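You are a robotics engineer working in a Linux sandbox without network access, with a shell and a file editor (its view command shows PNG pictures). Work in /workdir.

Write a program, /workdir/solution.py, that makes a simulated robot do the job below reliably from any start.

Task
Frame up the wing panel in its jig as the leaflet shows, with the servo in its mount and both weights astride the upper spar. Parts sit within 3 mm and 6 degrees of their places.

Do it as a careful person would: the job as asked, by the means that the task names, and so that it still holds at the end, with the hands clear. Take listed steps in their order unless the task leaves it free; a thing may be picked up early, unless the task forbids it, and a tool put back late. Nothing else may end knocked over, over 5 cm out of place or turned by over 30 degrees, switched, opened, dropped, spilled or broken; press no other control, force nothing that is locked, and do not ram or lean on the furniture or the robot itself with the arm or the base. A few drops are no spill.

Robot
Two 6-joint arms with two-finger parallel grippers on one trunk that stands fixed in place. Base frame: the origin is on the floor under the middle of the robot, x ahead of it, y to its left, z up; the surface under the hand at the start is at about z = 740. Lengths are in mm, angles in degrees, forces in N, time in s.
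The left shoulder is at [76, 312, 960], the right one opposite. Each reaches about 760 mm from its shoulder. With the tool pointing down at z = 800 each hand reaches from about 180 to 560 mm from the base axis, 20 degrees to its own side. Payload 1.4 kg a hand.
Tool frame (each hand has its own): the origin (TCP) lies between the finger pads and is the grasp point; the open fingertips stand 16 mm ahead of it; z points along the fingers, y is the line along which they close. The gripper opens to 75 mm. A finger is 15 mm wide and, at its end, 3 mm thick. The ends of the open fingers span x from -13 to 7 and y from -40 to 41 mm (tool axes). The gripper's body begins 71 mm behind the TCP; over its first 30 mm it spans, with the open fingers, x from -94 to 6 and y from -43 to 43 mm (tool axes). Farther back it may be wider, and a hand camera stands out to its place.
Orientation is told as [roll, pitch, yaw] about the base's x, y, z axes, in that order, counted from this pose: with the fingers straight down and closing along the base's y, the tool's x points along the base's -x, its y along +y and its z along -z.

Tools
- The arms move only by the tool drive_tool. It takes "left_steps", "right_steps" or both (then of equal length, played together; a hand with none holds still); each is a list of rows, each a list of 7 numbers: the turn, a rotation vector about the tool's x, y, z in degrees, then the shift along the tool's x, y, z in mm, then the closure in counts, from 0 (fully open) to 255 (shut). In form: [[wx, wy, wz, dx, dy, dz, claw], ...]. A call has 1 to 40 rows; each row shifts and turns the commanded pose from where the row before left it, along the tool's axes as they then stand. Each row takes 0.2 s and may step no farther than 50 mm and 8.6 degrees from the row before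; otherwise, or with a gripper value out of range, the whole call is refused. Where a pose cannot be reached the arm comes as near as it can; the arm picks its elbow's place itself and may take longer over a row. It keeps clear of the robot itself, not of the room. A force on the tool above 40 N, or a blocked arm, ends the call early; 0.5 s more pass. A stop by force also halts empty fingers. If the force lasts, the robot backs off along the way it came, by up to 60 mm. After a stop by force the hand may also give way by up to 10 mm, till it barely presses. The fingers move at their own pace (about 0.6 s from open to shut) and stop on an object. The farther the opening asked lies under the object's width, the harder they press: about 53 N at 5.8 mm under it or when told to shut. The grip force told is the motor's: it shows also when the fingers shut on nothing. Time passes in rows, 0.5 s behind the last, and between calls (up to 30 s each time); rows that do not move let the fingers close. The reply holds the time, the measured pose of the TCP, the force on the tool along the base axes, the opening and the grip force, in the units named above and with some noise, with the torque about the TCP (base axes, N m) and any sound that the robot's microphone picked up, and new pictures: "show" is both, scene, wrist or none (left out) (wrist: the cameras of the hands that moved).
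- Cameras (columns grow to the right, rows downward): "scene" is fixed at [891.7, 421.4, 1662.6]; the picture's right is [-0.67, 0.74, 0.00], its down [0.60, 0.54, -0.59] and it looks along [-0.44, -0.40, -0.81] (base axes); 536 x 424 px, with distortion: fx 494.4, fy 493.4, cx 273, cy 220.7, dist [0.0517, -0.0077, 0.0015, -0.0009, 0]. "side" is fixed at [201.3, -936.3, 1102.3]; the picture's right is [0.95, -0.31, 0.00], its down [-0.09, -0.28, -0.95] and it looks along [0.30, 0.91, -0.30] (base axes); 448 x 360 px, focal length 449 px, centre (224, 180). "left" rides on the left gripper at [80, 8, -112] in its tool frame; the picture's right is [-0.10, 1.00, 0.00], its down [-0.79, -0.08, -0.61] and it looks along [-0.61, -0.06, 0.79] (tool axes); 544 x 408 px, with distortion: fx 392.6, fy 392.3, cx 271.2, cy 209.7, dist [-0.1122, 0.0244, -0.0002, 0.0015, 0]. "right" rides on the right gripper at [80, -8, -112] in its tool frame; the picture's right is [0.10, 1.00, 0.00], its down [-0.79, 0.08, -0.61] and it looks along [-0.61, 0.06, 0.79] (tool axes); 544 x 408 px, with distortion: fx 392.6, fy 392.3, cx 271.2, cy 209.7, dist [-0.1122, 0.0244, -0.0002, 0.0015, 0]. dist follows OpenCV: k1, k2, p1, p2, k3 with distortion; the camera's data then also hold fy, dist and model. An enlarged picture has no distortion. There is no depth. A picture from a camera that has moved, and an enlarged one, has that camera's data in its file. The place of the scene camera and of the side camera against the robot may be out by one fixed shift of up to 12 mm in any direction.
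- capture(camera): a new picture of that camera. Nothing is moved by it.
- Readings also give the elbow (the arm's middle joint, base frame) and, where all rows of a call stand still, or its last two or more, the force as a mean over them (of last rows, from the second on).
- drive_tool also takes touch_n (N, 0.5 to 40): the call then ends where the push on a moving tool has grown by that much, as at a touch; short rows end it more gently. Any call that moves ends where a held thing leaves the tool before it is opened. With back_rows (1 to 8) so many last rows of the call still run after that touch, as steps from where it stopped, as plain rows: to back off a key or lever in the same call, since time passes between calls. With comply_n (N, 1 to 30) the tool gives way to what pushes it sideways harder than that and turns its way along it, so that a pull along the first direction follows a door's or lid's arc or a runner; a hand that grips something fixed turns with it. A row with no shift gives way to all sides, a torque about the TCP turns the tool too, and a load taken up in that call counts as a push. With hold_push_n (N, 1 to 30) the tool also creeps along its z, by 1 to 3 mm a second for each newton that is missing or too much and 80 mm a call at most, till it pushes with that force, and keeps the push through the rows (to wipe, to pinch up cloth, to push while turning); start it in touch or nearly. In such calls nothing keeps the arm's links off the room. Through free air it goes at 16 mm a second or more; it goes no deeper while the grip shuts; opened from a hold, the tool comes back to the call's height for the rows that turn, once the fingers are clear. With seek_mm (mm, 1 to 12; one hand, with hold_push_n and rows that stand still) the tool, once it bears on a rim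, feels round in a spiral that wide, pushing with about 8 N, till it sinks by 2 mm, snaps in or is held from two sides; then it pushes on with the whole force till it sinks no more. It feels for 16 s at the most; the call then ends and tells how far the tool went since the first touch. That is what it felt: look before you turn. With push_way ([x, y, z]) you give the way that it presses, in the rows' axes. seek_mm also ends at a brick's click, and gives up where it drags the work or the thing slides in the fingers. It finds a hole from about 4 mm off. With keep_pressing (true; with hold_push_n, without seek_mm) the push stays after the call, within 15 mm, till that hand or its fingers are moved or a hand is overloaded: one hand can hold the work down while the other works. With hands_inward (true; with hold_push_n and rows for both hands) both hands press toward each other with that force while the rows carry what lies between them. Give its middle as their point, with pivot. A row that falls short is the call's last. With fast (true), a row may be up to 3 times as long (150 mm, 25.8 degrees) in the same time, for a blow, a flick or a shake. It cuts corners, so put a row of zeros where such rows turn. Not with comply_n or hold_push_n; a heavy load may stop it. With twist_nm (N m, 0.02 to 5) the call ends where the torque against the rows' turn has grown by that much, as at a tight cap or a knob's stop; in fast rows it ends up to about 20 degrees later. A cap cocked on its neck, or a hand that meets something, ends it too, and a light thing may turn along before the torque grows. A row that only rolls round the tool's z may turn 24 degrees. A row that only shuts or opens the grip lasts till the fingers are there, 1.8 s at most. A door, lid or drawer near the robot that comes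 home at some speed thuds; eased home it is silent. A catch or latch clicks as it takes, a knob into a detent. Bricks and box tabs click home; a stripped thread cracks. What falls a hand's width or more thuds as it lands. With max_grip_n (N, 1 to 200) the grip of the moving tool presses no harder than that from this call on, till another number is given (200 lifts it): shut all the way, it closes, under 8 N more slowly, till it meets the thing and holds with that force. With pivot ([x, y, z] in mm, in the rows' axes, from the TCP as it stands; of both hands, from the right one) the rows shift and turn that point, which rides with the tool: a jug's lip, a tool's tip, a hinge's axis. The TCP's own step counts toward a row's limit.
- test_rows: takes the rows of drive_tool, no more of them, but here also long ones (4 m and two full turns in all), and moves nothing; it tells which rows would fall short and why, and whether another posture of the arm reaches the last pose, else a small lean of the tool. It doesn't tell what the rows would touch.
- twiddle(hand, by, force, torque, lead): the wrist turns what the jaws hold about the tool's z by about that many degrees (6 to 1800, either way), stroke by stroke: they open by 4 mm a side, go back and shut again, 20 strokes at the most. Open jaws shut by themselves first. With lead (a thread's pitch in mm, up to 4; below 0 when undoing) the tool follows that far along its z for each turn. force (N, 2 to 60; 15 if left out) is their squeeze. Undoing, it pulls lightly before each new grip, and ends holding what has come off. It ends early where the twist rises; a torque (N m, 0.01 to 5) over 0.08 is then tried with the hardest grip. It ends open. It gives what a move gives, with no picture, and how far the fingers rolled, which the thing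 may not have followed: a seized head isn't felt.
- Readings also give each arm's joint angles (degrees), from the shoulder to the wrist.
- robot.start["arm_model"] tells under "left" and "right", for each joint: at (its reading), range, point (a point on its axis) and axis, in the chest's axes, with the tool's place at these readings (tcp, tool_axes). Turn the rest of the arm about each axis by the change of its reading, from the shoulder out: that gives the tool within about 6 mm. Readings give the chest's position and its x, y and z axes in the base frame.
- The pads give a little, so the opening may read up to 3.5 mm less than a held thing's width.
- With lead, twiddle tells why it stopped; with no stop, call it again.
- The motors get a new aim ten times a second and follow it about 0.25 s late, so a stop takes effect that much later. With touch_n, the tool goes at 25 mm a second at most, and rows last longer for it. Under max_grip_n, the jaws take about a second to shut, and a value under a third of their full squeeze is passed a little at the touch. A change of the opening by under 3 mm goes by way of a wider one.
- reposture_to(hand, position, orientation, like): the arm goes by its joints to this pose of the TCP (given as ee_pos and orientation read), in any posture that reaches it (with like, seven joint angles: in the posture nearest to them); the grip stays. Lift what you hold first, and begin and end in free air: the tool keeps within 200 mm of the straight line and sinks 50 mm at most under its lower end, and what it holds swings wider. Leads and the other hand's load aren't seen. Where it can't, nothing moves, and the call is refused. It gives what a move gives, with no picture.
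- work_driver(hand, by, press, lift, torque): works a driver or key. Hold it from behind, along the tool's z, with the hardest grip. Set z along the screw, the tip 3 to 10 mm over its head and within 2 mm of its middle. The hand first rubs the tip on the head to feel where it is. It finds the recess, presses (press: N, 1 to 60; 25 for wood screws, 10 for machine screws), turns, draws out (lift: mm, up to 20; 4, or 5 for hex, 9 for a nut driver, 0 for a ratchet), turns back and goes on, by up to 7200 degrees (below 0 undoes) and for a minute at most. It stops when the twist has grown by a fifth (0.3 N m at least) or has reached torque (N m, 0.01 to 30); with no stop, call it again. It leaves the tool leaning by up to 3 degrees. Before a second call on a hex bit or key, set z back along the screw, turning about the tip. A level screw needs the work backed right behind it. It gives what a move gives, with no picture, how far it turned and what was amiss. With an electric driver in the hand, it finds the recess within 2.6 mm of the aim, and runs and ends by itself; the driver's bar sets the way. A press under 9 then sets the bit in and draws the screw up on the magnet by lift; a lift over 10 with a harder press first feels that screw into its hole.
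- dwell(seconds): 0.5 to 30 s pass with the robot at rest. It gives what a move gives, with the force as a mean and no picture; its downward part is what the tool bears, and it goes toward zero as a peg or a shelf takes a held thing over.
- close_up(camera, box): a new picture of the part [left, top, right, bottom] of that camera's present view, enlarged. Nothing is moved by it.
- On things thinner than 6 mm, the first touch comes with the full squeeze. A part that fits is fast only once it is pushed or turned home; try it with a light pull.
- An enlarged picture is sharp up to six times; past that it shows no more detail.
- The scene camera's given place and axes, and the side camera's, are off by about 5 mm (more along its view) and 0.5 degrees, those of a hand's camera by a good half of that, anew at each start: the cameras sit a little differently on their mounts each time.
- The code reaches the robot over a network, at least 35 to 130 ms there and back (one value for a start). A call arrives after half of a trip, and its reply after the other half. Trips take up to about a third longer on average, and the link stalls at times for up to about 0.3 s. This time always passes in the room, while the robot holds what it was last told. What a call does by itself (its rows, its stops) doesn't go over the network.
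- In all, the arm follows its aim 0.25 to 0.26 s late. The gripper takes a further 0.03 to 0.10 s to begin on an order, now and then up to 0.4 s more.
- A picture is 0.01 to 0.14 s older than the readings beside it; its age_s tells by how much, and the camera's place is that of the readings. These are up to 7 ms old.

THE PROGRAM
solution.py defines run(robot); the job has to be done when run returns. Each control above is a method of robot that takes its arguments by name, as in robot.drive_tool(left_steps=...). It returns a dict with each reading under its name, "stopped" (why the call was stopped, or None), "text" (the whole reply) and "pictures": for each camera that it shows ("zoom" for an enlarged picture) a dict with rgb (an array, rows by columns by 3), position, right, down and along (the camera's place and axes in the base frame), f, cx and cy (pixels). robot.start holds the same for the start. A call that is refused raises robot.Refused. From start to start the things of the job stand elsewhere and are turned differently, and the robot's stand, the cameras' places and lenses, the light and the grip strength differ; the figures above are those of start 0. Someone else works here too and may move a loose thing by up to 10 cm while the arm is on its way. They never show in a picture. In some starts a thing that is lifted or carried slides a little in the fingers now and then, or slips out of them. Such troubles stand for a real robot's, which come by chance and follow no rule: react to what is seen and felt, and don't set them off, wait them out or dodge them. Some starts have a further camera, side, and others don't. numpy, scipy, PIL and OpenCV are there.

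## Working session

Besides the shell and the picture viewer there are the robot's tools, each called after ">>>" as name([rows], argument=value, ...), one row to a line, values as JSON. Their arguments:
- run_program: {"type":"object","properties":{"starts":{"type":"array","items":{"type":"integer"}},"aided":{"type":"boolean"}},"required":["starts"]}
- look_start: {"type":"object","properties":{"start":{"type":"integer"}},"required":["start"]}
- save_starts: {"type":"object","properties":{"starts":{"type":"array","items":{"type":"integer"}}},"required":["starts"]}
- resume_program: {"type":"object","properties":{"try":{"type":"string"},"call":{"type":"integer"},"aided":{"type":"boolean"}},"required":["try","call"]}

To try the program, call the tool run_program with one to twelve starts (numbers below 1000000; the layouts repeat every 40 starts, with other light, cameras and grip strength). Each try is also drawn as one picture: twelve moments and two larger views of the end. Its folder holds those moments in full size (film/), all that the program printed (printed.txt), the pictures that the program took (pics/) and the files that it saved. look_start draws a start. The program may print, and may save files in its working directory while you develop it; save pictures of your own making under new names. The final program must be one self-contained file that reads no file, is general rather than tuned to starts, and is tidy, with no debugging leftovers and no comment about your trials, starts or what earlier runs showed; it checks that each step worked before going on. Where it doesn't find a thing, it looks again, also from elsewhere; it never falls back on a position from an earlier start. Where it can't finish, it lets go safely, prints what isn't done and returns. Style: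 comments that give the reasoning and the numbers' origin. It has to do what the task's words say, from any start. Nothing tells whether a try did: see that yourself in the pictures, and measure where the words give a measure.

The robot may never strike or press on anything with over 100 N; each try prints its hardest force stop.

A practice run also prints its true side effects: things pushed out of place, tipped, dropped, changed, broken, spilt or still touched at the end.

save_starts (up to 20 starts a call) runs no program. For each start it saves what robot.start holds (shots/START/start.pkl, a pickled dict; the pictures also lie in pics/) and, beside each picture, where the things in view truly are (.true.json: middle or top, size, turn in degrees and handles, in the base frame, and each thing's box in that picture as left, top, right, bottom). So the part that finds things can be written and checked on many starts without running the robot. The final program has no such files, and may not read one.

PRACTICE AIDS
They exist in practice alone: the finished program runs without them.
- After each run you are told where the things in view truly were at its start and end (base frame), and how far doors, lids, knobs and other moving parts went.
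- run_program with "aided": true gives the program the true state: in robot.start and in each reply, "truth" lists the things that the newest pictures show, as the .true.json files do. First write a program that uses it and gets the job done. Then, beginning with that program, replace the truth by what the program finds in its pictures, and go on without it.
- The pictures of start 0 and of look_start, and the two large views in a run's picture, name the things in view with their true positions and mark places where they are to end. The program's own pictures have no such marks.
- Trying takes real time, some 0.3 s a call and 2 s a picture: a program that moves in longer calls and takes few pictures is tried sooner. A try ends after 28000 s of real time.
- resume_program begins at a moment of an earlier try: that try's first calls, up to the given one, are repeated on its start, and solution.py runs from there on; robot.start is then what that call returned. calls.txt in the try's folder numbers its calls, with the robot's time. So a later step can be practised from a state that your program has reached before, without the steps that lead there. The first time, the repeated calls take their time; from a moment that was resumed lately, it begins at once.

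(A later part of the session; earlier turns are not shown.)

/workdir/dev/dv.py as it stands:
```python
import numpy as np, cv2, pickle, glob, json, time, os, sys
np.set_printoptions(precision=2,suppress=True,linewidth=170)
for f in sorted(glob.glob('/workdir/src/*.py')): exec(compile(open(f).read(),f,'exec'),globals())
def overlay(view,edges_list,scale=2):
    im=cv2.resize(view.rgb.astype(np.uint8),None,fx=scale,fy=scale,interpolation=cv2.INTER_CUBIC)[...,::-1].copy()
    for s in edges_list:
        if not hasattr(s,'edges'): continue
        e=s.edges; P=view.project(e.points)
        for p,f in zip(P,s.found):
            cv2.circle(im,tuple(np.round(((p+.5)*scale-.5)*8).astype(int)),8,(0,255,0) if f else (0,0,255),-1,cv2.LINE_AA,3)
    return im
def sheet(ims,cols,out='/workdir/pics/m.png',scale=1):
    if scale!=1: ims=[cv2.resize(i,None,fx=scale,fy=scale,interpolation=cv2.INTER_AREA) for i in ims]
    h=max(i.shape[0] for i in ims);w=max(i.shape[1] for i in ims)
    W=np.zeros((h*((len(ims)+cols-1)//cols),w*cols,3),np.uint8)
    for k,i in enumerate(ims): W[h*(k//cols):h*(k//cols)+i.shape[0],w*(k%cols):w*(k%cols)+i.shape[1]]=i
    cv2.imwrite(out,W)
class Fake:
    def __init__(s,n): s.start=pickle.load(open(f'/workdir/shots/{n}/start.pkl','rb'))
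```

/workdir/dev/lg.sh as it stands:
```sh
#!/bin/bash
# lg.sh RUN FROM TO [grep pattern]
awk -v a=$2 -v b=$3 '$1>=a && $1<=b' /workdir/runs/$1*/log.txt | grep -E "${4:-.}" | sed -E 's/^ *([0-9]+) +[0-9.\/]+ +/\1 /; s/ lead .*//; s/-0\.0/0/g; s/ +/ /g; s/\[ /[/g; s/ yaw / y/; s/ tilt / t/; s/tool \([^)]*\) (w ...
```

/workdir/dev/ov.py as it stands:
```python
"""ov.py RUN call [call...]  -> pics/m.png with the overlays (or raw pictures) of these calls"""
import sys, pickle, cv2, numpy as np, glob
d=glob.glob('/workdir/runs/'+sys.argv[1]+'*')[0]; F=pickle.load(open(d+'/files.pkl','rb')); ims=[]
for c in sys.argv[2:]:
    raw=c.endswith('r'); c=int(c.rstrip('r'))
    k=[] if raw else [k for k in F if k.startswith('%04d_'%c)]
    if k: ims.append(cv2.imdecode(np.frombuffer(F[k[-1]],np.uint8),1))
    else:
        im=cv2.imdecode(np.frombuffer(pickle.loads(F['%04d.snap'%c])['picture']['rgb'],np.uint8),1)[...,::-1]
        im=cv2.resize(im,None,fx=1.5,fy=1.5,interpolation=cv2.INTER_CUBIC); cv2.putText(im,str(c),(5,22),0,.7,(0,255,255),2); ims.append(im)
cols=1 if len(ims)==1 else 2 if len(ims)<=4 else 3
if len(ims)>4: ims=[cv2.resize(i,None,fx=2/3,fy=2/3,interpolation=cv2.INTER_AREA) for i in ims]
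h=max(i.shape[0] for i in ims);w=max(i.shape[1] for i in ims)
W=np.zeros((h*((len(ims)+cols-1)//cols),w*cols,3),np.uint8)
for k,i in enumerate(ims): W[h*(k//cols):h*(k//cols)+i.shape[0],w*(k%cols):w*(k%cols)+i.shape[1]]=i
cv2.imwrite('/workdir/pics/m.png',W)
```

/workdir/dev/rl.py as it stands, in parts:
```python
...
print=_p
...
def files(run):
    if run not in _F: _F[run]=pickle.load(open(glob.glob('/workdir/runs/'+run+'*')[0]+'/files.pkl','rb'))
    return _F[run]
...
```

>>> run_program(starts=[0,8,3,2,16,10], aided=true)

```text
start 0: the program ran to its end; ended at 446 s after 231 calls; force stops 0; side effects: none; picture: runs/022_start0/film.png
truly, at the start (base frame, mm): brown root rib middle [502.0, 197.0, 766.0], turned -90.0 degrees; brown root rib middle [502.0, 337.0, 766.0], turned -90.0 degrees; balsa rib middle [502.0, 365.0, 766.0], turned -90.0 degrees; balsa rib middle [502.0, 141.0, 766.0], turned -90.0 degrees; orange servo rib middle [502.0, 281.0, 766.0], turned -90.0 degrees; orange servo rib middle [502.0, 169.0, 766.0], turned -90.0 degrees; balsa rib middle [502.0, 253.0, 766.0], turned -90.0 degrees; balsa rib middle [502.0, 309.0, 766.0], turned -90.0 degrees; balsa rib middle [502.0, 225.0, 766.0], turned -90.0 degrees; spruce spar middle [432.0, -282.0, 768.0], turned 0.0 degrees; spruce spar middle [432.0, -356.0, 768.0], turned 0.0 degrees; carbon spar middle [432.0, -319.0, 767.0], turned 0.0 degrees; carbon spar middle [432.0, -393.0, 767.0], turned 0.0 degrees; leading edge strip middle [432.0, -430.0, 770.0], turned 0.0 degrees; trailing edge strip middle [432.0, -474.0, 768.0], turned 0.0 degrees; servo mount middle [264.0, -239.0, 757.0], turned 40.0 degrees
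truly, at the end (base frame, mm): brown root rib middle [467.0, 93.0, 780.0], turned -90.0 degrees; brown root rib middle [467.0, 54.0, 780.0], turned -90.0 degrees; balsa rib middle [466.0, 16.0, 780.0], turned -90.0 degrees; balsa rib middle [466.0, -212.0, 780.0], turned -90.0 degrees; orange servo rib middle [467.0, -60.0, 780.0], turned -90.0 degrees; orange servo rib middle [467.0, -97.0, 780.0], turned -90.0 degrees; balsa rib middle [467.0, -135.0, 780.0], turned -90.0 degrees; balsa rib middle [467.0, -22.0, 780.0], turned -90.0 degrees; balsa rib middle [467.0, -174.0, 780.0], turned -90.0 degrees; spruce spar middle [442.0, -59.0, 770.0], turned 90.0 degrees; spruce spar middle [432.0, -356.0, 768.0], turned 0.0 degrees; carbon spar middle [432.0, -319.0, 767.0], turned 0.0 degrees; carbon spar middle [432.0, -393.0, 767.0], turned 0.0 degrees; leading edge strip middle [432.0, -430.0, 770.0], turned 0.0 degrees; trailing edge strip middle [432.0, -474.0, 768.0], turned 0.0 degrees; servo mount middle [263.0, -239.0, 756.0], turned 39.0 degrees
[212] the left arm stopped short: stopped in row 4 (left hand): the held thing left the tool; the commanded pose is now the measured one
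[231] halted
calls 231 pics 108 t 446 real 724

start 8: the program ran to its end; ended at 544 s after 289 calls; force stops 0; side effects: none; picture: runs/022_start8/film.png
truly, at the start (base frame, mm): brown root rib middle [452.0, 197.0, 766.0], turned -90.0 degrees; brown root rib middle [452.0, 337.0, 766.0], turned -90.0 degrees; balsa rib middle [452.0, 365.0, 766.0], turned -90.0 degrees; balsa rib middle [452.0, 141.0, 766.0], turned -90.0 degrees; orange servo rib middle [452.0, 281.0, 766.0], turned -90.0 degrees; orange servo rib middle [452.0, 169.0, 766.0], turned -90.0 degrees; balsa rib middle [452.0, 253.0, 766.0], turned -90.0 degrees; balsa rib middle [452.0, 309.0, 766.0], turned -90.0 degrees; balsa rib middle [452.0, 225.0, 766.0], turned -90.0 degrees; spruce spar middle [382.0, -282.0, 768.0], turned 0.0 degrees; spruce spar middle [382.0, -356.0, 768.0], turned 0.0 degrees; carbon spar middle [382.0, -319.0, 767.0], turned 0.0 degrees; carbon spar middle [382.0, -393.0, 767.0], turned 0.0 degrees; leading edge strip middle [382.0, -430.0, 770.0], turned 0.0 degrees; trailing edge strip middle [382.0, -474.0, 768.0], turned 0.0 degrees; servo mount middle [321.0, 258.0, 757.0], turned -124.0 degrees
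truly, at the end (base frame, mm): brown root rib middle [417.0, 92.0, 780.0], turned -90.0 degrees; brown root rib middle [417.0, 54.0, 780.0], turned -90.0 degrees; balsa rib middle [416.0, 16.0, 780.0], turned -90.0 degrees; balsa rib middle [417.0, -212.0, 780.0], turned -90.0 degrees; orange servo rib middle [417.0, -60.0, 780.0], turned -90.0 degrees; orange servo rib middle [417.0, -98.0, 780.0], turned -90.0 degrees; balsa rib middle [417.0, -136.0, 780.0], turned -90.0 degrees; balsa rib middle [417.0, -22.0, 780.0], turned -90.0 degrees; balsa rib middle [417.0, -174.0, 780.0], turned -90.0 degrees; spruce spar middle [392.0, -61.0, 770.0], turned 90.0 degrees; spruce spar middle [382.0, -356.0, 768.0], turned 0.0 degrees; carbon spar middle [382.0, -319.0, 767.0], turned 0.0 degrees; carbon spar middle [382.0, -393.0, 767.0], turned 0.0 degrees; leading edge strip middle [382.0, -430.0, 770.0], turned 0.0 degrees; trailing edge strip middle [382.0, -474.0, 768.0], turned 0.0 degrees; servo mount middle [321.0, 258.0, 757.0], turned -124.0 degrees
[159] the left arm stopped short: stopped in row 3 (left hand): the held thing left the tool; the commanded pose is now the measured one
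[289] halted
calls 289 pics 142 t 544 real 1000

start 3: the program ran to its end; ended at 622 s after 307 calls; force stops 0; side effects: none; picture: runs/022_start3/film.png
truly, at the start (base frame, mm): brown root rib middle [552.0, 147.0, 766.0], turned -90.0 degrees; brown root rib middle [552.0, 287.0, 766.0], turned -90.0 degrees; balsa rib middle [552.0, 315.0, 766.0], turned -90.0 degrees; balsa rib middle [552.0, 91.0, 766.0], turned -90.0 degrees; orange servo rib middle [552.0, 231.0, 766.0], turned -90.0 degrees; orange servo rib middle [552.0, 119.0, 766.0], turned -90.0 degrees; balsa rib middle [552.0, 203.0, 766.0], turned -90.0 degrees; balsa rib middle [552.0, 259.0, 766.0], turned -90.0 degrees; balsa rib middle [552.0, 175.0, 766.0], turned -90.0 degrees; spruce spar middle [482.0, -332.0, 768.0], turned 0.0 degrees; spruce spar middle [482.0, -406.0, 768.0], turned 0.0 degrees; carbon spar middle [482.0, -369.0, 767.0], turned 0.0 degrees; carbon spar middle [482.0, -443.0, 767.0], turned 0.0 degrees; leading edge strip middle [476.0, -612.0, 746.0], turned 167.0 degrees; trailing edge strip middle [482.0, -524.0, 768.0], turned 0.0 degrees; servo mount middle [326.0, -140.0, 757.0], turned -122.0 degrees
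truly, at the end (base frame, mm): brown root rib middle [516.0, 43.0, 780.0], turned -90.0 degrees; brown root rib middle [516.0, 5.0, 780.0], turned -90.0 degrees; balsa rib middle [516.0, -33.0, 780.0], turned -90.0 degrees; balsa rib middle [516.0, -261.0, 780.0], turned -90.0 degrees; orange servo rib middle [516.0, -109.0, 780.0], turned -90.0 degrees; orange servo rib middle [516.0, -147.0, 780.0], turned -90.0 degrees; balsa rib middle [516.0, -185.0, 780.0], turned -90.0 degrees; balsa rib middle [516.0, -71.0, 780.0], turned -90.0 degrees; balsa rib middle [516.0, -223.0, 780.0], turned -90.0 degrees; spruce spar middle [491.0, -109.0, 770.0], turned 90.0 degrees; spruce spar middle [482.0, -406.0, 768.0], turned 0.0 degrees; carbon spar middle [482.0, -369.0, 767.0], turned 0.0 degrees; carbon spar middle [482.0, -443.0, 767.0], turned 0.0 degrees; leading edge strip middle [476.0, -612.0, 746.0], turned 167.0 degrees; trailing edge strip middle [482.0, -524.0, 768.0], turned 0.0 degrees; servo mount middle [326.0, -140.0, 757.0], turned -122.0 degrees
[288] the left arm stopped short: stopped in row 8 (left hand): the held thing left the tool; the commanded pose is now the measured one
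[307] halted
calls 307 pics 145 t 622 real 1016

start 2: the program ran to its end; ended at 568 s after 274 calls; force stops 1, the hardest at 40 N; side effects: none; picture: runs/022_start2/film.png
truly, at the start (base frame, mm): brown root rib middle [502.0, 97.0, 766.0], turned -90.0 degrees; brown root rib middle [502.0, 237.0, 766.0], turned -90.0 degrees; balsa rib middle [502.0, 265.0, 766.0], turned -90.0 degrees; balsa rib middle [502.0, 41.0, 766.0], turned -90.0 degrees; orange servo rib middle [502.0, 181.0, 766.0], turned -90.0 degrees; orange servo rib middle [502.0, 69.0, 766.0], turned -90.0 degrees; balsa rib middle [502.0, 153.0, 766.0], turned -90.0 degrees; balsa rib middle [502.0, 209.0, 766.0], turned -90.0 degrees; balsa rib middle [502.0, 125.0, 766.0], turned -90.0 degrees; spruce spar middle [432.0, -382.0, 768.0], turned 0.0 degrees; spruce spar middle [432.0, -456.0, 768.0], turned 0.0 degrees; carbon spar middle [432.0, -419.0, 767.0], turned 0.0 degrees; carbon spar middle [432.0, -493.0, 767.0], turned 0.0 degrees; leading edge strip middle [432.0, -530.0, 770.0], turned 0.0 degrees; trailing edge strip middle [432.0, -574.0, 768.0], turned 0.0 degrees; servo mount middle [288.0, -66.0, 757.0], turned 142.0 degrees
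truly, at the end (base frame, mm): brown root rib middle [466.0, -8.0, 780.0], turned -90.0 degrees; brown root rib middle [467.0, -46.0, 780.0], turned -90.0 degrees; balsa rib middle [502.0, 265.0, 766.0], turned -90.0 degrees; balsa rib middle [467.0, -312.0, 780.0], turned -90.0 degrees; orange servo rib middle [467.0, -160.0, 780.0], turned -90.0 degrees; orange servo rib middle [467.0, -198.0, 780.0], turned -90.0 degrees; balsa rib middle [466.0, -236.0, 780.0], turned -90.0 degrees; balsa rib middle [487.0, 220.0, 762.0], turned -90.0 degrees; balsa rib middle [467.0, -274.0, 780.0], turned -90.0 degrees; spruce spar middle [442.0, -160.0, 770.0], turned 90.0 degrees; spruce spar middle [432.0, -456.0, 768.0], turned 0.0 degrees; carbon spar middle [432.0, -419.0, 767.0], turned 0.0 degrees; carbon spar middle [432.0, -493.0, 767.0], turned 0.0 degrees; leading edge strip middle [432.0, -530.0, 770.0], turned 0.0 degrees; trailing edge strip middle [432.0, -574.0, 768.0], turned 0.0 degrees; servo mount middle [288.0, -66.0, 757.0], turned 142.0 degrees
[245] the right arm stopped short: stopped in row 4 (right hand): the held thing left the tool; the commanded pose is now the measured one
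[253] the left arm stopped short: stopped in row 1 (left hand): the force on the tool passed its limit at 40 N (the readings are from after the stop); the commanded pose is now the measured one
[258] the balsa rib has moved
[265] the balsa rib has moved
[268] the balsa rib is not where it was
[273] no hand can grip the balsa rib where it lies
[274] Not done: balsa rib in slot 4, balsa rib in slot 3, leading edge, trailing edge, front carbon spar, rear carbon spar, upper spar, servo mount, servo, weight by the root, weight by the tip
calls 274 pics 128 t 568 real 909

start 16: the program ran to its end; ended at 444 s after 230 calls; force stops 0; side effects: none; picture: runs/022_start16/film.png
truly, at the start (base frame, mm): brown root rib middle [552.0, 247.0, 766.0], turned -90.0 degrees; brown root rib middle [552.0, 387.0, 766.0], turned -90.0 degrees; balsa rib middle [552.0, 415.0, 766.0], turned -90.0 degrees; balsa rib middle [552.0, 191.0, 766.0], turned -90.0 degrees; orange servo rib middle [552.0, 331.0, 766.0], turned -90.0 degrees; orange servo rib middle [552.0, 219.0, 766.0], turned -90.0 degrees; balsa rib middle [552.0, 303.0, 766.0], turned -90.0 degrees; balsa rib middle [552.0, 359.0, 766.0], turned -90.0 degrees; balsa rib middle [552.0, 275.0, 766.0], turned -90.0 degrees; spruce spar middle [482.0, -232.0, 768.0], turned 0.0 degrees; spruce spar middle [482.0, -306.0, 768.0], turned 0.0 degrees; carbon spar middle [482.0, -269.0, 767.0], turned 0.0 degrees; carbon spar middle [482.0, -343.0, 767.0], turned 0.0 degrees; leading edge strip middle [482.0, -380.0, 770.0], turned 0.0 degrees; trailing edge strip middle [482.0, -424.0, 768.0], turned 0.0 degrees; servo mount middle [340.0, -64.0, 757.0], turned -105.0 degrees
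truly, at the end (base frame, mm): brown root rib middle [517.0, 142.0, 780.0], turned -90.0 degrees; brown root rib middle [517.0, 104.0, 780.0], turned -90.0 degrees; balsa rib middle [518.0, 66.0, 780.0], turned -90.0 degrees; balsa rib middle [517.0, -162.0, 780.0], turned -90.0 degrees; orange servo rib middle [517.0, -10.0, 780.0], turned -90.0 degrees; orange servo rib middle [517.0, -48.0, 780.0], turned -90.0 degrees; balsa rib middle [517.0, -86.0, 780.0], turned -90.0 degrees; balsa rib middle [517.0, 28.0, 780.0], turned -90.0 degrees; balsa rib middle [517.0, -124.0, 780.0], turned -90.0 degrees; spruce spar middle [492.0, -9.0, 770.0], turned 90.0 degrees; spruce spar middle [482.0, -306.0, 768.0], turned 0.0 degrees; carbon spar middle [482.0, -269.0, 767.0], turned 0.0 degrees; carbon spar middle [482.0, -343.0, 767.0], turned 0.0 degrees; leading edge strip middle [482.0, -380.0, 770.0], turned 0.0 degrees; trailing edge strip middle [482.0, -424.0, 768.0], turned 0.0 degrees; servo mount middle [340.0, -64.0, 757.0], turned -105.0 degrees
[230] halted
calls 230 pics 110 t 444 real 736

start 10: the program ran to its end; ended at 534 s after 258 calls; force stops 0; side effects: none; picture: runs/022_start10/film.png
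truly, at the start (base frame, mm): brown root rib middle [452.0, 147.0, 766.0], turned -90.0 degrees; brown root rib middle [452.0, 287.0, 766.0], turned -90.0 degrees; balsa rib middle [452.0, 315.0, 766.0], turned -90.0 degrees; balsa rib middle [452.0, 91.0, 766.0], turned -90.0 degrees; orange servo rib middle [452.0, 231.0, 766.0], turned -90.0 degrees; orange servo rib middle [452.0, 119.0, 766.0], turned -90.0 degrees; balsa rib middle [452.0, 203.0, 766.0], turned -90.0 degrees; balsa rib middle [452.0, 259.0, 766.0], turned -90.0 degrees; balsa rib middle [452.0, 175.0, 766.0], turned -90.0 degrees; spruce spar middle [382.0, -332.0, 768.0], turned 0.0 degrees; spruce spar middle [382.0, -406.0, 768.0], turned 0.0 degrees; carbon spar middle [382.0, -369.0, 767.0], turned 0.0 degrees; carbon spar middle [382.0, -443.0, 767.0], turned 0.0 degrees; leading edge strip middle [382.0, -480.0, 770.0], turned 0.0 degrees; trailing edge strip middle [382.0, -524.0, 768.0], turned 0.0 degrees; servo mount middle [211.0, 191.0, 754.0], turned 85.0 degrees
truly, at the end (base frame, mm): brown root rib middle [412.0, 40.0, 780.0], turned -91.0 degrees; brown root rib middle [412.0, 2.0, 780.0], turned -91.0 degrees; balsa rib middle [411.0, -36.0, 780.0], turned -91.0 degrees; balsa rib middle [409.0, -264.0, 780.0], turned -91.0 degrees; orange servo rib middle [411.0, -112.0, 780.0], turned -91.0 degrees; orange servo rib middle [410.0, -150.0, 780.0], turned -91.0 degrees; balsa rib middle [410.0, -188.0, 780.0], turned -91.0 degrees; balsa rib middle [411.0, -74.0, 780.0], turned -91.0 degrees; balsa rib middle [409.0, -226.0, 780.0], turned -91.0 degrees; spruce spar middle [386.0, -112.0, 770.0], turned 89.0 degrees; spruce spar middle [382.0, -406.0, 768.0],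 turned 0.0 degrees; carbon spar middle [382.0, -369.0, 767.0], turned 0.0 degrees; carbon spar middle [382.0, -443.0, 767.0], turned 0.0 degrees; leading edge strip middle [382.0, -480.0, 770.0], turned 0.0 degrees; trailing edge strip middle [382.0, -524.0, 768.0], turned 0.0 degrees; servo mount middle [207.0, 192.0, 753.0], turned 90.0 degrees
[96] the right arm stopped short: stopped in row 7 (right hand): the held thing left the tool; the commanded pose is now the measured one
[196] the fingers closed to 19.7 mm on the balsa rib
[258] halted
calls 258 pics 119 t 534 real 830
```

```bash
cd /workdir; for s in 0 8 3 2 16 10; do echo "== $s"; dev/lg.sh 022_start$s/ 0 400 'STEP|is_home -> False|PRINT|NUDGE|TEXT' 2>/dev/null | cut -c1-110 | tr '\n' ';' ; awk '$0 ~ /STEP|is_home -> False|PRINT|TEXT/' runs/022_start$s/log.txt | sed -E 's/^ *([0-9]+) +[0-9.\/]+ +/\1 /; s/ pics.*//; s/is_home -> False/NH/; s/STEP ([0-9]+).*/S\1/' | cut -c1-130 | tr '\n' ';'; echo; done
```

```text
== 0
21 S0;47 S1;67 S2;83 S3;103 S4;119 S5;152 NH;158 S6;174 NH;180 S7;197 S8;212 PRINT the left arm stopped short: stopped in row 4 (left hand): the held thing left the tool; the commanded pose is now the me;213 S9;231 S10;231 PRINT halted;
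== 8
21 S0;40 S1;60 S2;74 NH;77 NH;82 NH;85 NH;90 NH;93 NH;98 NH;101 NH;123 S3;137 NH;143 S4;159 PRINT the left arm stopped short: stopped in row 3 (left hand): the held thing left the tool; the commanded pose is now the me;160 S5;182 NH;185 NH;190 NH;193 NH;200 NH;203 NH;208 NH;211 NH;214 S6;239 S7;255 S8;272 S9;289 S10;289 PRINT halted;
== 3
21 S0;40 S1;56 NH;86 NH;92 S2;110 S3;132 S4;150 NH;156 S5;196 S6;233 S7;270 S8;288 PRINT the left arm stopped short: stopped in row 8 (left hand): the held thing left the tool; the commanded pose is now the me;289 S9;307 S10;307 PRINT halted;
== 2
21 S0;38 NH;41 NH;47 NH;50 NH;57 NH;60 NH;66 NH;69 NH;72 S1;90 S2;106 S3;126 S4;148 S5;171 S6;209 S7;245 PRINT the right arm stopped short: stopped in row 4 (right hand): the held thing left the tool; the commanded pose is now the ;246 S8;253 PRINT the left arm stopped short: stopped in row 1 (left hand): the force on the tool passed its limit at 40 N (the readings a;258 PRINT the balsa rib has moved;265 PRINT the balsa rib has moved;268 PRINT the balsa rib is not where it was;273 PRINT no hand can grip the balsa rib where it lies;274 PRINT Not done: balsa rib in slot 4, balsa rib in slot 3, leading edge, trailing edge, front carbon spar, rear carbon spar, up;
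== 16
21 S0;43 S1;66 S2;83 S3;99 S4;116 S5;152 S6;171 S7;188 S8;204 NH;210 S9;224 NH;230 S10;230 PRINT halted;
== 10
21 S0;41 S1;59 S2;77 S3;96 PRINT the right arm stopped short: stopped in row 7 (right hand): the held thing left the tool; the commanded pose is now the m;97 S4;114 NH;122 S5;142 NH;148 S6;187 S7;196 PRINT the fingers closed to 19.7 mm on the balsa rib;213 NH;219 S8;236 NH;242 S9;258 S10;258 PRINT halted;
```

```bash
cd /workdir; sed -i 's#/workdir/runs/$1\*/log.txt#/workdir/runs/$1/log.txt#' dev/lg.sh; sed -i "s#glob.glob('/workdir/runs/'+sys.argv\[1\]+'\*')\[0\]#'/workdir/runs/'+sys.argv[1]#" dev/ov.py; sed -i "s#glob.glob('/workdir/runs/'+run+'\*')\[0\]#'/workdir/runs/'+run#" dev/rl.py; dev/lg.sh 022_start2 236 274
```

```text
236 play r 22 w 3.8 F [-0.4 1.3 0.3] held (0.2 -75.8 37.0|0.1 -0.1 -0.1)
237 look r 0.95 423 [-0. 0.7 0.9]
237 load own T 0.83 34 (0.0 -74.9 37.7|-0.1 -0.2 0.0) slid [0. -0.1 0.4] TRUE [0. -75. 52.] y-90.0 t0 off [0. -0.1 0.5]
238 look l 0.85 258 [-0.3 0.1 -0.2]
238 load side T 0.71 37 [22|14] (-0.1 -74.9 37.7|-0.1 0.0 0.0) slid [0.3 -0. -0.2] TRUE [0. -75. 52.] y-90.0 t0 off [0.1 -0.1 0.5]
238 LINE_UP
239 play r 14 w 3.8 F [-0.1 0.4 1.5] held (-0.3 -77.0 10.3|-0.1 0.0 0)
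240 look r 0.96 373 [-0.4 0.1 0.2]
240 load own T 0.90 38 (-0.8 -77.1 10.6|-0.2 0.1 0) slid [0.1 0. 0. ] TRUE [-1. -77. 25.] y-90.0 t0 off [-0.2 0. 0.6]
241 play r 13 w 3.8 F [-2.8 -0.9 3.5] held (-0.7 -75.5 -0.4|0.2 0.1 0.0)
241 IS_HOME
242 look r 0.96 363 [-0.1 -1.2 0.3]
242 load own T 0.86 32 (-0.9 -76.2 -0.2|0.3 0.1 0.0) slid [-0.3 -0.1 0.1] TRUE [-1. -76. 14.] y-90.0 t0 off [-0.1 0.3 0.4]
243 look l 0.86 389 [-0.1 -0. 0.2]
243 load side T 0.92 58 [53|31] (-0.9 -76.2 0|0.3 -0.1 0.0) slid [-0.2 -0. -0.1] TRUE [-1. -76. 14.] y-90.0 t0 off [-0.1 0.3 0.2]
243 is_home -> T
243 LET_GO
244 play r 3 tool (-37.8 -76.8 25.7|0.3 -14.9 -0.4) w 14.5 F [-0.5 -0.5 0.4] 
244 CHECK
245 STOPPED stopped in row 4 (right hand): the held thing left the tool; the commanded pose is now the measured one
245 PRINT the right arm stopped short: stopped in row 4 (right hand): the held thing left the tool; the commanded pose is now the measured one
245 RECOVER
246 play r 9 tool (-35.8 -76.8 76.6|0.4 -15.8 -0.2) w 11.5 F [0.6 0. -0.9] 
246 STEP 8 balsa rib in slot 4 pics 117
246 PLAN balsa rib left tip [-30. 0. 13.] from (-4.3 369.0 12.1|0.0 -30.0 0.0) to (-39.3 38.0 26.1|0.0 -30.0 0.0) cost 2.0 final T open 20.0 12.0
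246 PICK
247 play r 37 tool (-149.8 -398.5 170.5|-0.3 -39.8 43.7) w 75.0 F [0.4 1.1 1.1] 
248 look r 0.95 616 [0.5 -0.1 -0.1]
249 play l 22 tool (-2.1 371.3 40.1|0.3 -30.2 0.2) w 20.2 F [0.7 0.6 0.7] 
250 look l 0.97 362 [-0.4 0.3 0.4]
250 locate l balsa rib T 0.89 77 (35.1 368.9 -14.4|-0.1 0 -0.1) TRUE [35. 369. 0.] y-90.0 t0 off [-0.1 0.1 0.6]
251 play l 13 tool (-3.1 369.9 10.7|-0.2 -30.0 0.1) w 20.2 F [0.4 -0.3 0.3] 
252 look l 0.99 333 [-0.2 0.2 -0.4]
252 locate l balsa rib T 0.81 62 (35.5 368.9 -14.3|-0.1 -0.2 -0.1) TRUE [35. 369. 0.] y-90.0 t0 off [-0.5 0.1 0.5]
253 STOPPED stopped in row 1 (left hand): the force on the tool passed its limit at 40 N (the readings are from after the stop); the commanded pose is now the measured one
253 PRINT the left arm stopped short: stopped in row 1 (left hand): the force on the tool passed its limit at 40 N (the readings are from after the stop); the commanded pose is now the measu
253 RECOVER
254 play l 13 tool (-2.0 370.1 73.0|-0.1 -30.4 0.3) w 3.5 F [-0.1 0.3 -0.7] 
254 PLAN balsa rib left tip [-30. 0. 13.] from (-3.9 369.0 11.7|-0.1 -30.2 0) to (-39.3 38.0 26.1|0.0 -30.0 0.0) cost 2.0 final T open 20.0 12.0
254 PICK
255 play l 9 tool (-5.4 366.7 38.1|-0.3 -29.9 -0.4) w 19.6 F [0.1 0.5 1. ] 
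256 look l 0.88 340 [-0.2 0.6 0.2]
256 locate l balsa rib T 0.47 34 (35.7 367.3 -14.2|-6.1 -0.2 0.1) TRUE [20. 380. -4.] y-93.0 t90 off [-15.6 11.3 -3.6]
257 play l 12 tool (-1.7 367.9 16.1|-7.6 -30.7 3.4) w 19.6 F [-3.3 1. 4.2] 
258 look l 0.85 328 [-0.2 -0.4 0.3]
258 locate l balsa rib T 0.49 31 (34.1 366.1 -14.0|-12.6 -0.2 0.3) TRUE [20. 380. -4.] y-99.0 t90 off [-14. 10.9 -3.5]
258 PRINT the balsa rib has moved
258 RECOVER
259 play l 13 tool (-2.2 367.6 77.5|-7.5 -30.3 3.2) w 19.6 F [1.5 -0.8 -0.9] 
259 PLAN balsa rib left tip [-30. 0. 17.] from (-5.3 372.5 15.2|-14.5 -29.4 7.4) to (-39.3 38.0 30.1|0.0 -30.0 0.0) cost 2.4 final T open 20.0 12.0
259 PICK
260 play l 10 tool (-6.0 371.7 40.3|-14.7 -29.2 7.3) w 19.6 F [-0.5 -0.4 1. ] 
261 look l 0.85 377 [-0.4 -0.4 0.1]
261 locate l balsa rib T 0.53 33 (35.7 365.4 -13.7|-15.4 -0.2 0.1) TRUE [20. 380. -4.] y-90.0 t90 off [-15.6 10.9 -3.6]
262 play l 11 tool (-0.9 372.9 18.0|-18.3 -29.6 9.0) w 19.4 F [0.3 -0.9 1.5] 
263 look l 0.88 345 [-0.2 0.2 0.2]
263 locate l balsa rib T 0.45 31 (34.5 364.3 -13.4|-22.4 0 0.3) TRUE [20. 380. -4.] y119.0 t90 off [-14.5 10.5 -3.4]
264 play l 6 tool (-3.6 374.7 18.4|-25.9 -28.0 12.7) w 19.4 F [-0.8 -0.1 2.4] 
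265 look l 0.87 366 [-0. 1. -0.]
265 locate l balsa rib T 0.44 31 (34.4 363.2 -12.8|-28.4 0.1 0.3) TRUE [20. 380. -4.] y-108.0 t90 off [-14.3 10.2 -3.3]
265 PRINT the balsa rib has moved
265 RECOVER
266 play l 14 tool (-2.8 374.5 83.0|-25.9 -27.6 12.6) w 19.5 F [-0.4 0. -1.4] 
266 PLAN balsa rib left tip [-30. 0. 17.] from (-5.0 377.3 13.7|-32.0 -26.0 15.7) to (-39.3 38.0 30.1|0.0 -30.0 0.0) cost 2.4 final T open 20.0 12.0
266 PICK
267 play l 10 tool (-6.8 376.7 38.3|-31.7 -25.3 15.4) w 19.5 F [0.2 0.3 1.5] 
268 look l 0.84 441 [-0.3 0.2 0.1]
268 locate l balsa rib False 0.49 22 [-13|-1] (34.4 363.2 -12.8|-28.4 0.1 0.3) TRUE [20. 380. -4.] y-90.0 t90 off [-14.3 10.2 -3.3]
268 PRINT the balsa rib is not where it was
268 RECOVER
269 play l 10 tool (-7.0 376.5 84.0|-31.7 -25.2 15.4) w 19.5 F [0.2 0.7 -0.2] 
269 FIND
270 play l 21 tool (-52.6 375.6 207.4|0.1 -9.7 -0.6) w 0.1 F [-1.3 0.7 0.7] 
271 look l 0.74 368 [-0.4 0.2 1.7]
271 leads [('wood', [0, 166.0], 1130), ('wood', [-59.0, 279.0], 560), ('wood', [-39.0, 378.0], 273), ('wood', [5.0, 382.0], 667), ('wood', [49.0, 377.0], 442), ('dark', [-37.0, 390.0], 207),
272 play l 13 tool (-21.6 163.8 79.8|-0.1 -9.8 -0.2) w 0.1 F [-1.5 1.3 0.2] 
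273 look l 0.89 538 [0.8 0.7 0.8]
273 identify balsa rib T 1.00 86 (-0.7 169.5 16.8|1.4 -12.5 179.7) TRUE [20. 380. -4.] y-90.0 t90 off [17.8 210.2 -34.3]
273 PRINT no hand can grip the balsa rib where it lies
274 play l 28 tool (-151.2 400.3 168.9|-0.2 -39.9 -43.5) w 74.9 F [0.3 0.6 2.3] 
274 PRINT Not done: balsa rib in slot 4, balsa rib in slot 3, leading edge, trailing edge, front carbon spar, rear carbon spar, upper spar, servo mount, servo, weight by the root, weight by 
```

```bash
cd /workdir; python3 - <<'E'
exec(open('dev/rl.py').read())
F=files('022_start2')
for c,n,k,r in F['replies']:
    if c in (244,245,246,251,253,254):
        print(c,n,{a:(b if not a.endswith('steps') else b[:3]) for a,b in k.items()}); print('   ',r['text'][:900].replace('\n',' | '))
E
python3 dev/ov.py 022_start2 250 252 256 271r
```

```text
244 drive_tool {'right_steps': [[-0.08, -0.36, 0.01, -1.9, 0.4, -1.6, 216], [-0.0, 0.0, -0.0, -0.0, -0.0, -0.0, 216], [-0.0, 0.0, -0.0, -0.0, -0.0, -0.0, 216]]}
    t: 496.1 | left_ee_pos: [318.3, 239.3, 940.7] | left_orientation: [1.5, -41.1, -43.3] | left_ft_force: [-0.1, -1.2, 0.4] | left_mean force: [0.12, -0.41, 0.22] | left_torque: [-0.02, -0.01, 0.01] | left_gripper_width: 74.9 | left_grip_force: 0.1 | left_joint angles: [3.3, -24.7, 0.0, 138.5, 31.5, 66.3, -31.9] | left_elbow: [-31.1, 306.3, 1200.2] | right_ee_pos: [432.0, -232.5, 793.4] | right_orientation: [1.8, -17.7, -2.7] | right_ft_force: [-0.5, -0.5, 0.4] | right_mean force: [-0.92, -0.47, 0.85] | right_torque: [-0.01, -0.02, 0.02] | right_gripper_width: 14.5 | right_grip_force: 23.2 | right_joint angles: [9.8, 28.9, 0.0, 113.0, 20.4, 92.0, 11.9] | right_elbow: [204.3, -276.3, 1191.9] | right joints allow a turn about the tool's z of: [110.0, -130.0] | chest position: [0.1, -0.2,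 959.9] | chest axes: [[1.0, 0.0, 0.0], [0.0, 1.0, 0.0], [0.0, 0.0, 1.0]]
245 drive_tool {'right_steps': [[-0.2, -0.95, 0.03, -6.7, 1.1, -8.7, 216], [-0.0, -0.01, 0.0, -1.2, 0.1, -3.6, 216], [-0.0, -0.01, 0.0, -1.2, 0.1, -3.6, 216]]}
    t: 497.4 | left_ee_pos: [318.3, 239.3, 940.6] | left_orientation: [1.5, -41.1, -43.3] | left_ft_force: [0.0, -0.1, -0.7] | left_torque: [0.0, 0.0, 0.01] | left_gripper_width: 74.9 | left_grip_force: 0.1 | left_joint angles: [3.3, -24.7, 0.0, 138.5, 31.5, 66.3, -31.9] | left_elbow: [-31.1, 306.3, 1200.2] | right_ee_pos: [433.8, -233.8, 801.4] | right_orientation: [2.0, -18.3, -2.6] | right_ft_force: [-2.8, -0.5, 1.5] | right_torque: [-0.03, 0.06, -0.03] | right_gripper_width: 14.5 | right_grip_force: 0.1 | right_joint angles: [9.5, 27.7, 0.0, 112.8, 21.2, 91.9, 11.5] | right_elbow: [202.4, -274.3, 1194.2] | right joints allow a turn about the tool's z of: [110.0, -130.0] | chest position: [0.1, -0.2, 959.9] | chest axes: [[1.0, 0.0, 0.0], [0.0, 1.0, 0.0], [0.0, 0.0, 1.0]] | stopped in row 4 (right hand): the held thing left the tool; the commanded pose is now the measured one
246 drive_tool {'right_steps': [[-0.11, -0.52, 0.02, -4.7, 0.7, -8.0, 216], [0.0, -0.01, -0.0, -1.6, 0.2, -4.6, 216], [-0.0, -0.02, -0.0, -1.6, 0.2, -4.7, 216]]}
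    t: 499.8 | left_ee_pos: [318.3, 239.2, 940.6] | left_orientation: [1.5, -41.1, -43.3] | left_ft_force: [0.1, -0.8, -0.2] | left_torque: [0.03, 0.01, -0.02] | left_gripper_width: 74.9 | left_grip_force: 0.1 | left_joint angles: [3.3, -24.7, 0.0, 138.5, 31.5, 66.3, -31.9] | left_elbow: [-31.1, 306.3, 1200.2] | right_ee_pos: [434.6, -232.9, 845.7] | right_orientation: [2.0, -18.7, -2.6] | right_ft_force: [0.6, 0.0, -0.9] | right_torque: [0.03, -0.01, 0.01] | right_gripper_width: 11.5 | right_grip_force: 0.0 | right_joint angles: [9.7, 22.4, 0.0, 108.9, 30.0, 91.9, 11.6] | right_elbow: [178.2, -280.1, 1203.0] | right joints allow a turn about the tool's z of: [110.0, -130.0] | chest position: [0.1, -0.2, 959.9] | chest axes: [[1.0, 0.0, 0.0], [0.0, 1.0, 0.0], [0.0, 0.0, 1.0]]
251 drive_tool {'left_steps': [[0.42, 0.05, 0.05, 0.7, -1.2, 2.1, 188], [0.17, 0.03, 0.14, 1.9, -1.1, 0.7, 188], [0.0, -0.0, 0.0, 1.3, 0.0, 1.9, 188]]}
    t: 516.9 | left_ee_pos: [466.4, 204.9, 779.9] | left_orientation: [-0.9, -32.3, 1.1] | left_ft_force: [0.4, -0.3, 0.3] | left_torque: [0.01, 0.04, 0.02] | left_gripper_width: 20.2 | left_grip_force: 0.1 | left_joint angles: [14.8, 30.2, 0.0, 119.5, -1.1, 97.6, 13.5] | left_elbow: [208.8, 262.5, 1186.3] | right_ee_pos: [310.5, -568.7, 938.2] | right_orientation: [-2.4, -39.0, 43.2] | right_ft_force: [-0.5, 0.7, -0.4] | right_torque: [-0.01, 0.0, -0.03] | right_gripper_width: 75.0 | right_grip_force: 0.2 | right_joint angles: [-58.0, 23.6, 0.0, 87.8, 74.7, 51.4, -102.5] | right_elbow: [126.6, -405.8, 1204.5] | left joints allow a turn about the tool's z of: [130.0, -100.0] | chest position: [0.1, -0.2, 959.9] | chest axes: [[1.0, 0.0, 0.0], [0.0, 1.0, 0.0], [0.0, 0.0, 1.0]]
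253 drive_tool {'left_steps': [[-0.0, -0.0, -0.0, -0.0, -0.0, 0.0, 255], [-0.0, -0.0, -0.0, -0.0, -0.0, 0.0, 255], [-0.0, -0.0, -0.0, -0.0, -0.0, 0.0, 255]], 'max_grip_n': 25}
    t: 518.6 | left_ee_pos: [468.4, 205.7, 783.6] | left_orientation: [-0.9, -33.0, 1.5] | left_ft_force: [0.6, -0.4, 1.1] | left_mean force: [-0.09, 0.1, 0.96] | left_torque: [-0.02, 0.01, -0.02] | left_gripper_width: 3.5 | left_grip_force: 6.6 | left_joint angles: [14.7, 29.6, 0.0, 119.6, -1.4, 97.9, 13.7] | left_elbow: [207.3, 262.4, 1190.4] | right_ee_pos: [310.9, -568.8, 938.4] | right_orientation: [-2.5, -38.9, 43.4] | right_ft_force: [0.7, -0.9, -0.3] | right_mean force: [-0.15, 1.18, -0.27] | right_torque: [-0.01, 0.02, 0.01] | right_gripper_width: 75.0 | right_grip_force: 0.1 | right_joint angles: [-58.0, 23.5, 0.0, 87.8, 74.6, 51.4, -102.5] | right_elbow: [126.6, -405.8, 1204.5] | left joints allow a turn about the tool's z of: [130.0, -100.0] | chest position: [0.1, -0.2, 959.9] | chest axes: [[1.0, 0.0, 0.0], [0.0, 1.0, 0.0], [0.0, 0.0, 1.0]] | stops so far: 1, the hardest at 40 N | stopped in row 1 (left hand): the force on
254 drive_tool {'left_steps': [[0.12, -0.5, -0.07, -7.1, -0.8, -6.5, 255], [0.0, -0.0, -0.0, -2.7, -0.1, -4.1, 255], [0.0, -0.0, -0.0, -2.6, -0.0, -4.1, 255]]}
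    t: 521.8 | left_ee_pos: [467.7, 205.2, 843.4] | left_orientation: [-0.8, -32.7, 1.3] | left_ft_force: [-0.1, 0.3, -0.7] | left_torque: [0.01, -0.05, 0.02] | left_gripper_width: 3.5 | left_grip_force: 23.7 | left_joint angles: [14.8, 21.3, 0.0, 115.1, 11.8, 97.8, 13.6] | left_elbow: [172.2, 271.1, 1203.9] | right_ee_pos: [310.8, -568.6, 938.3] | right_orientation: [-2.4, -38.9, 43.3] | right_ft_force: [-0.3, 0.4, -0.1] | right_torque: [-0.01, -0.03, 0.0] | right_gripper_width: 75.0 | right_grip_force: 0.1 | right_joint angles: [-58.0, 23.5, 0.0, 87.8, 74.7, 51.4, -102.5] | right_elbow: [127.6, -406.9, 1204.1] | left joints allow a turn about the tool's z of: [130.0, -100.0] | chest position: [0.1, -0.2, 959.9] | chest axes: [[1.0, 0.0, 0.0], [0.0, 1.0, 0.0], [0.0, 0.0, 1.0]] | stops so far: 1, the hardest at 40 N
```

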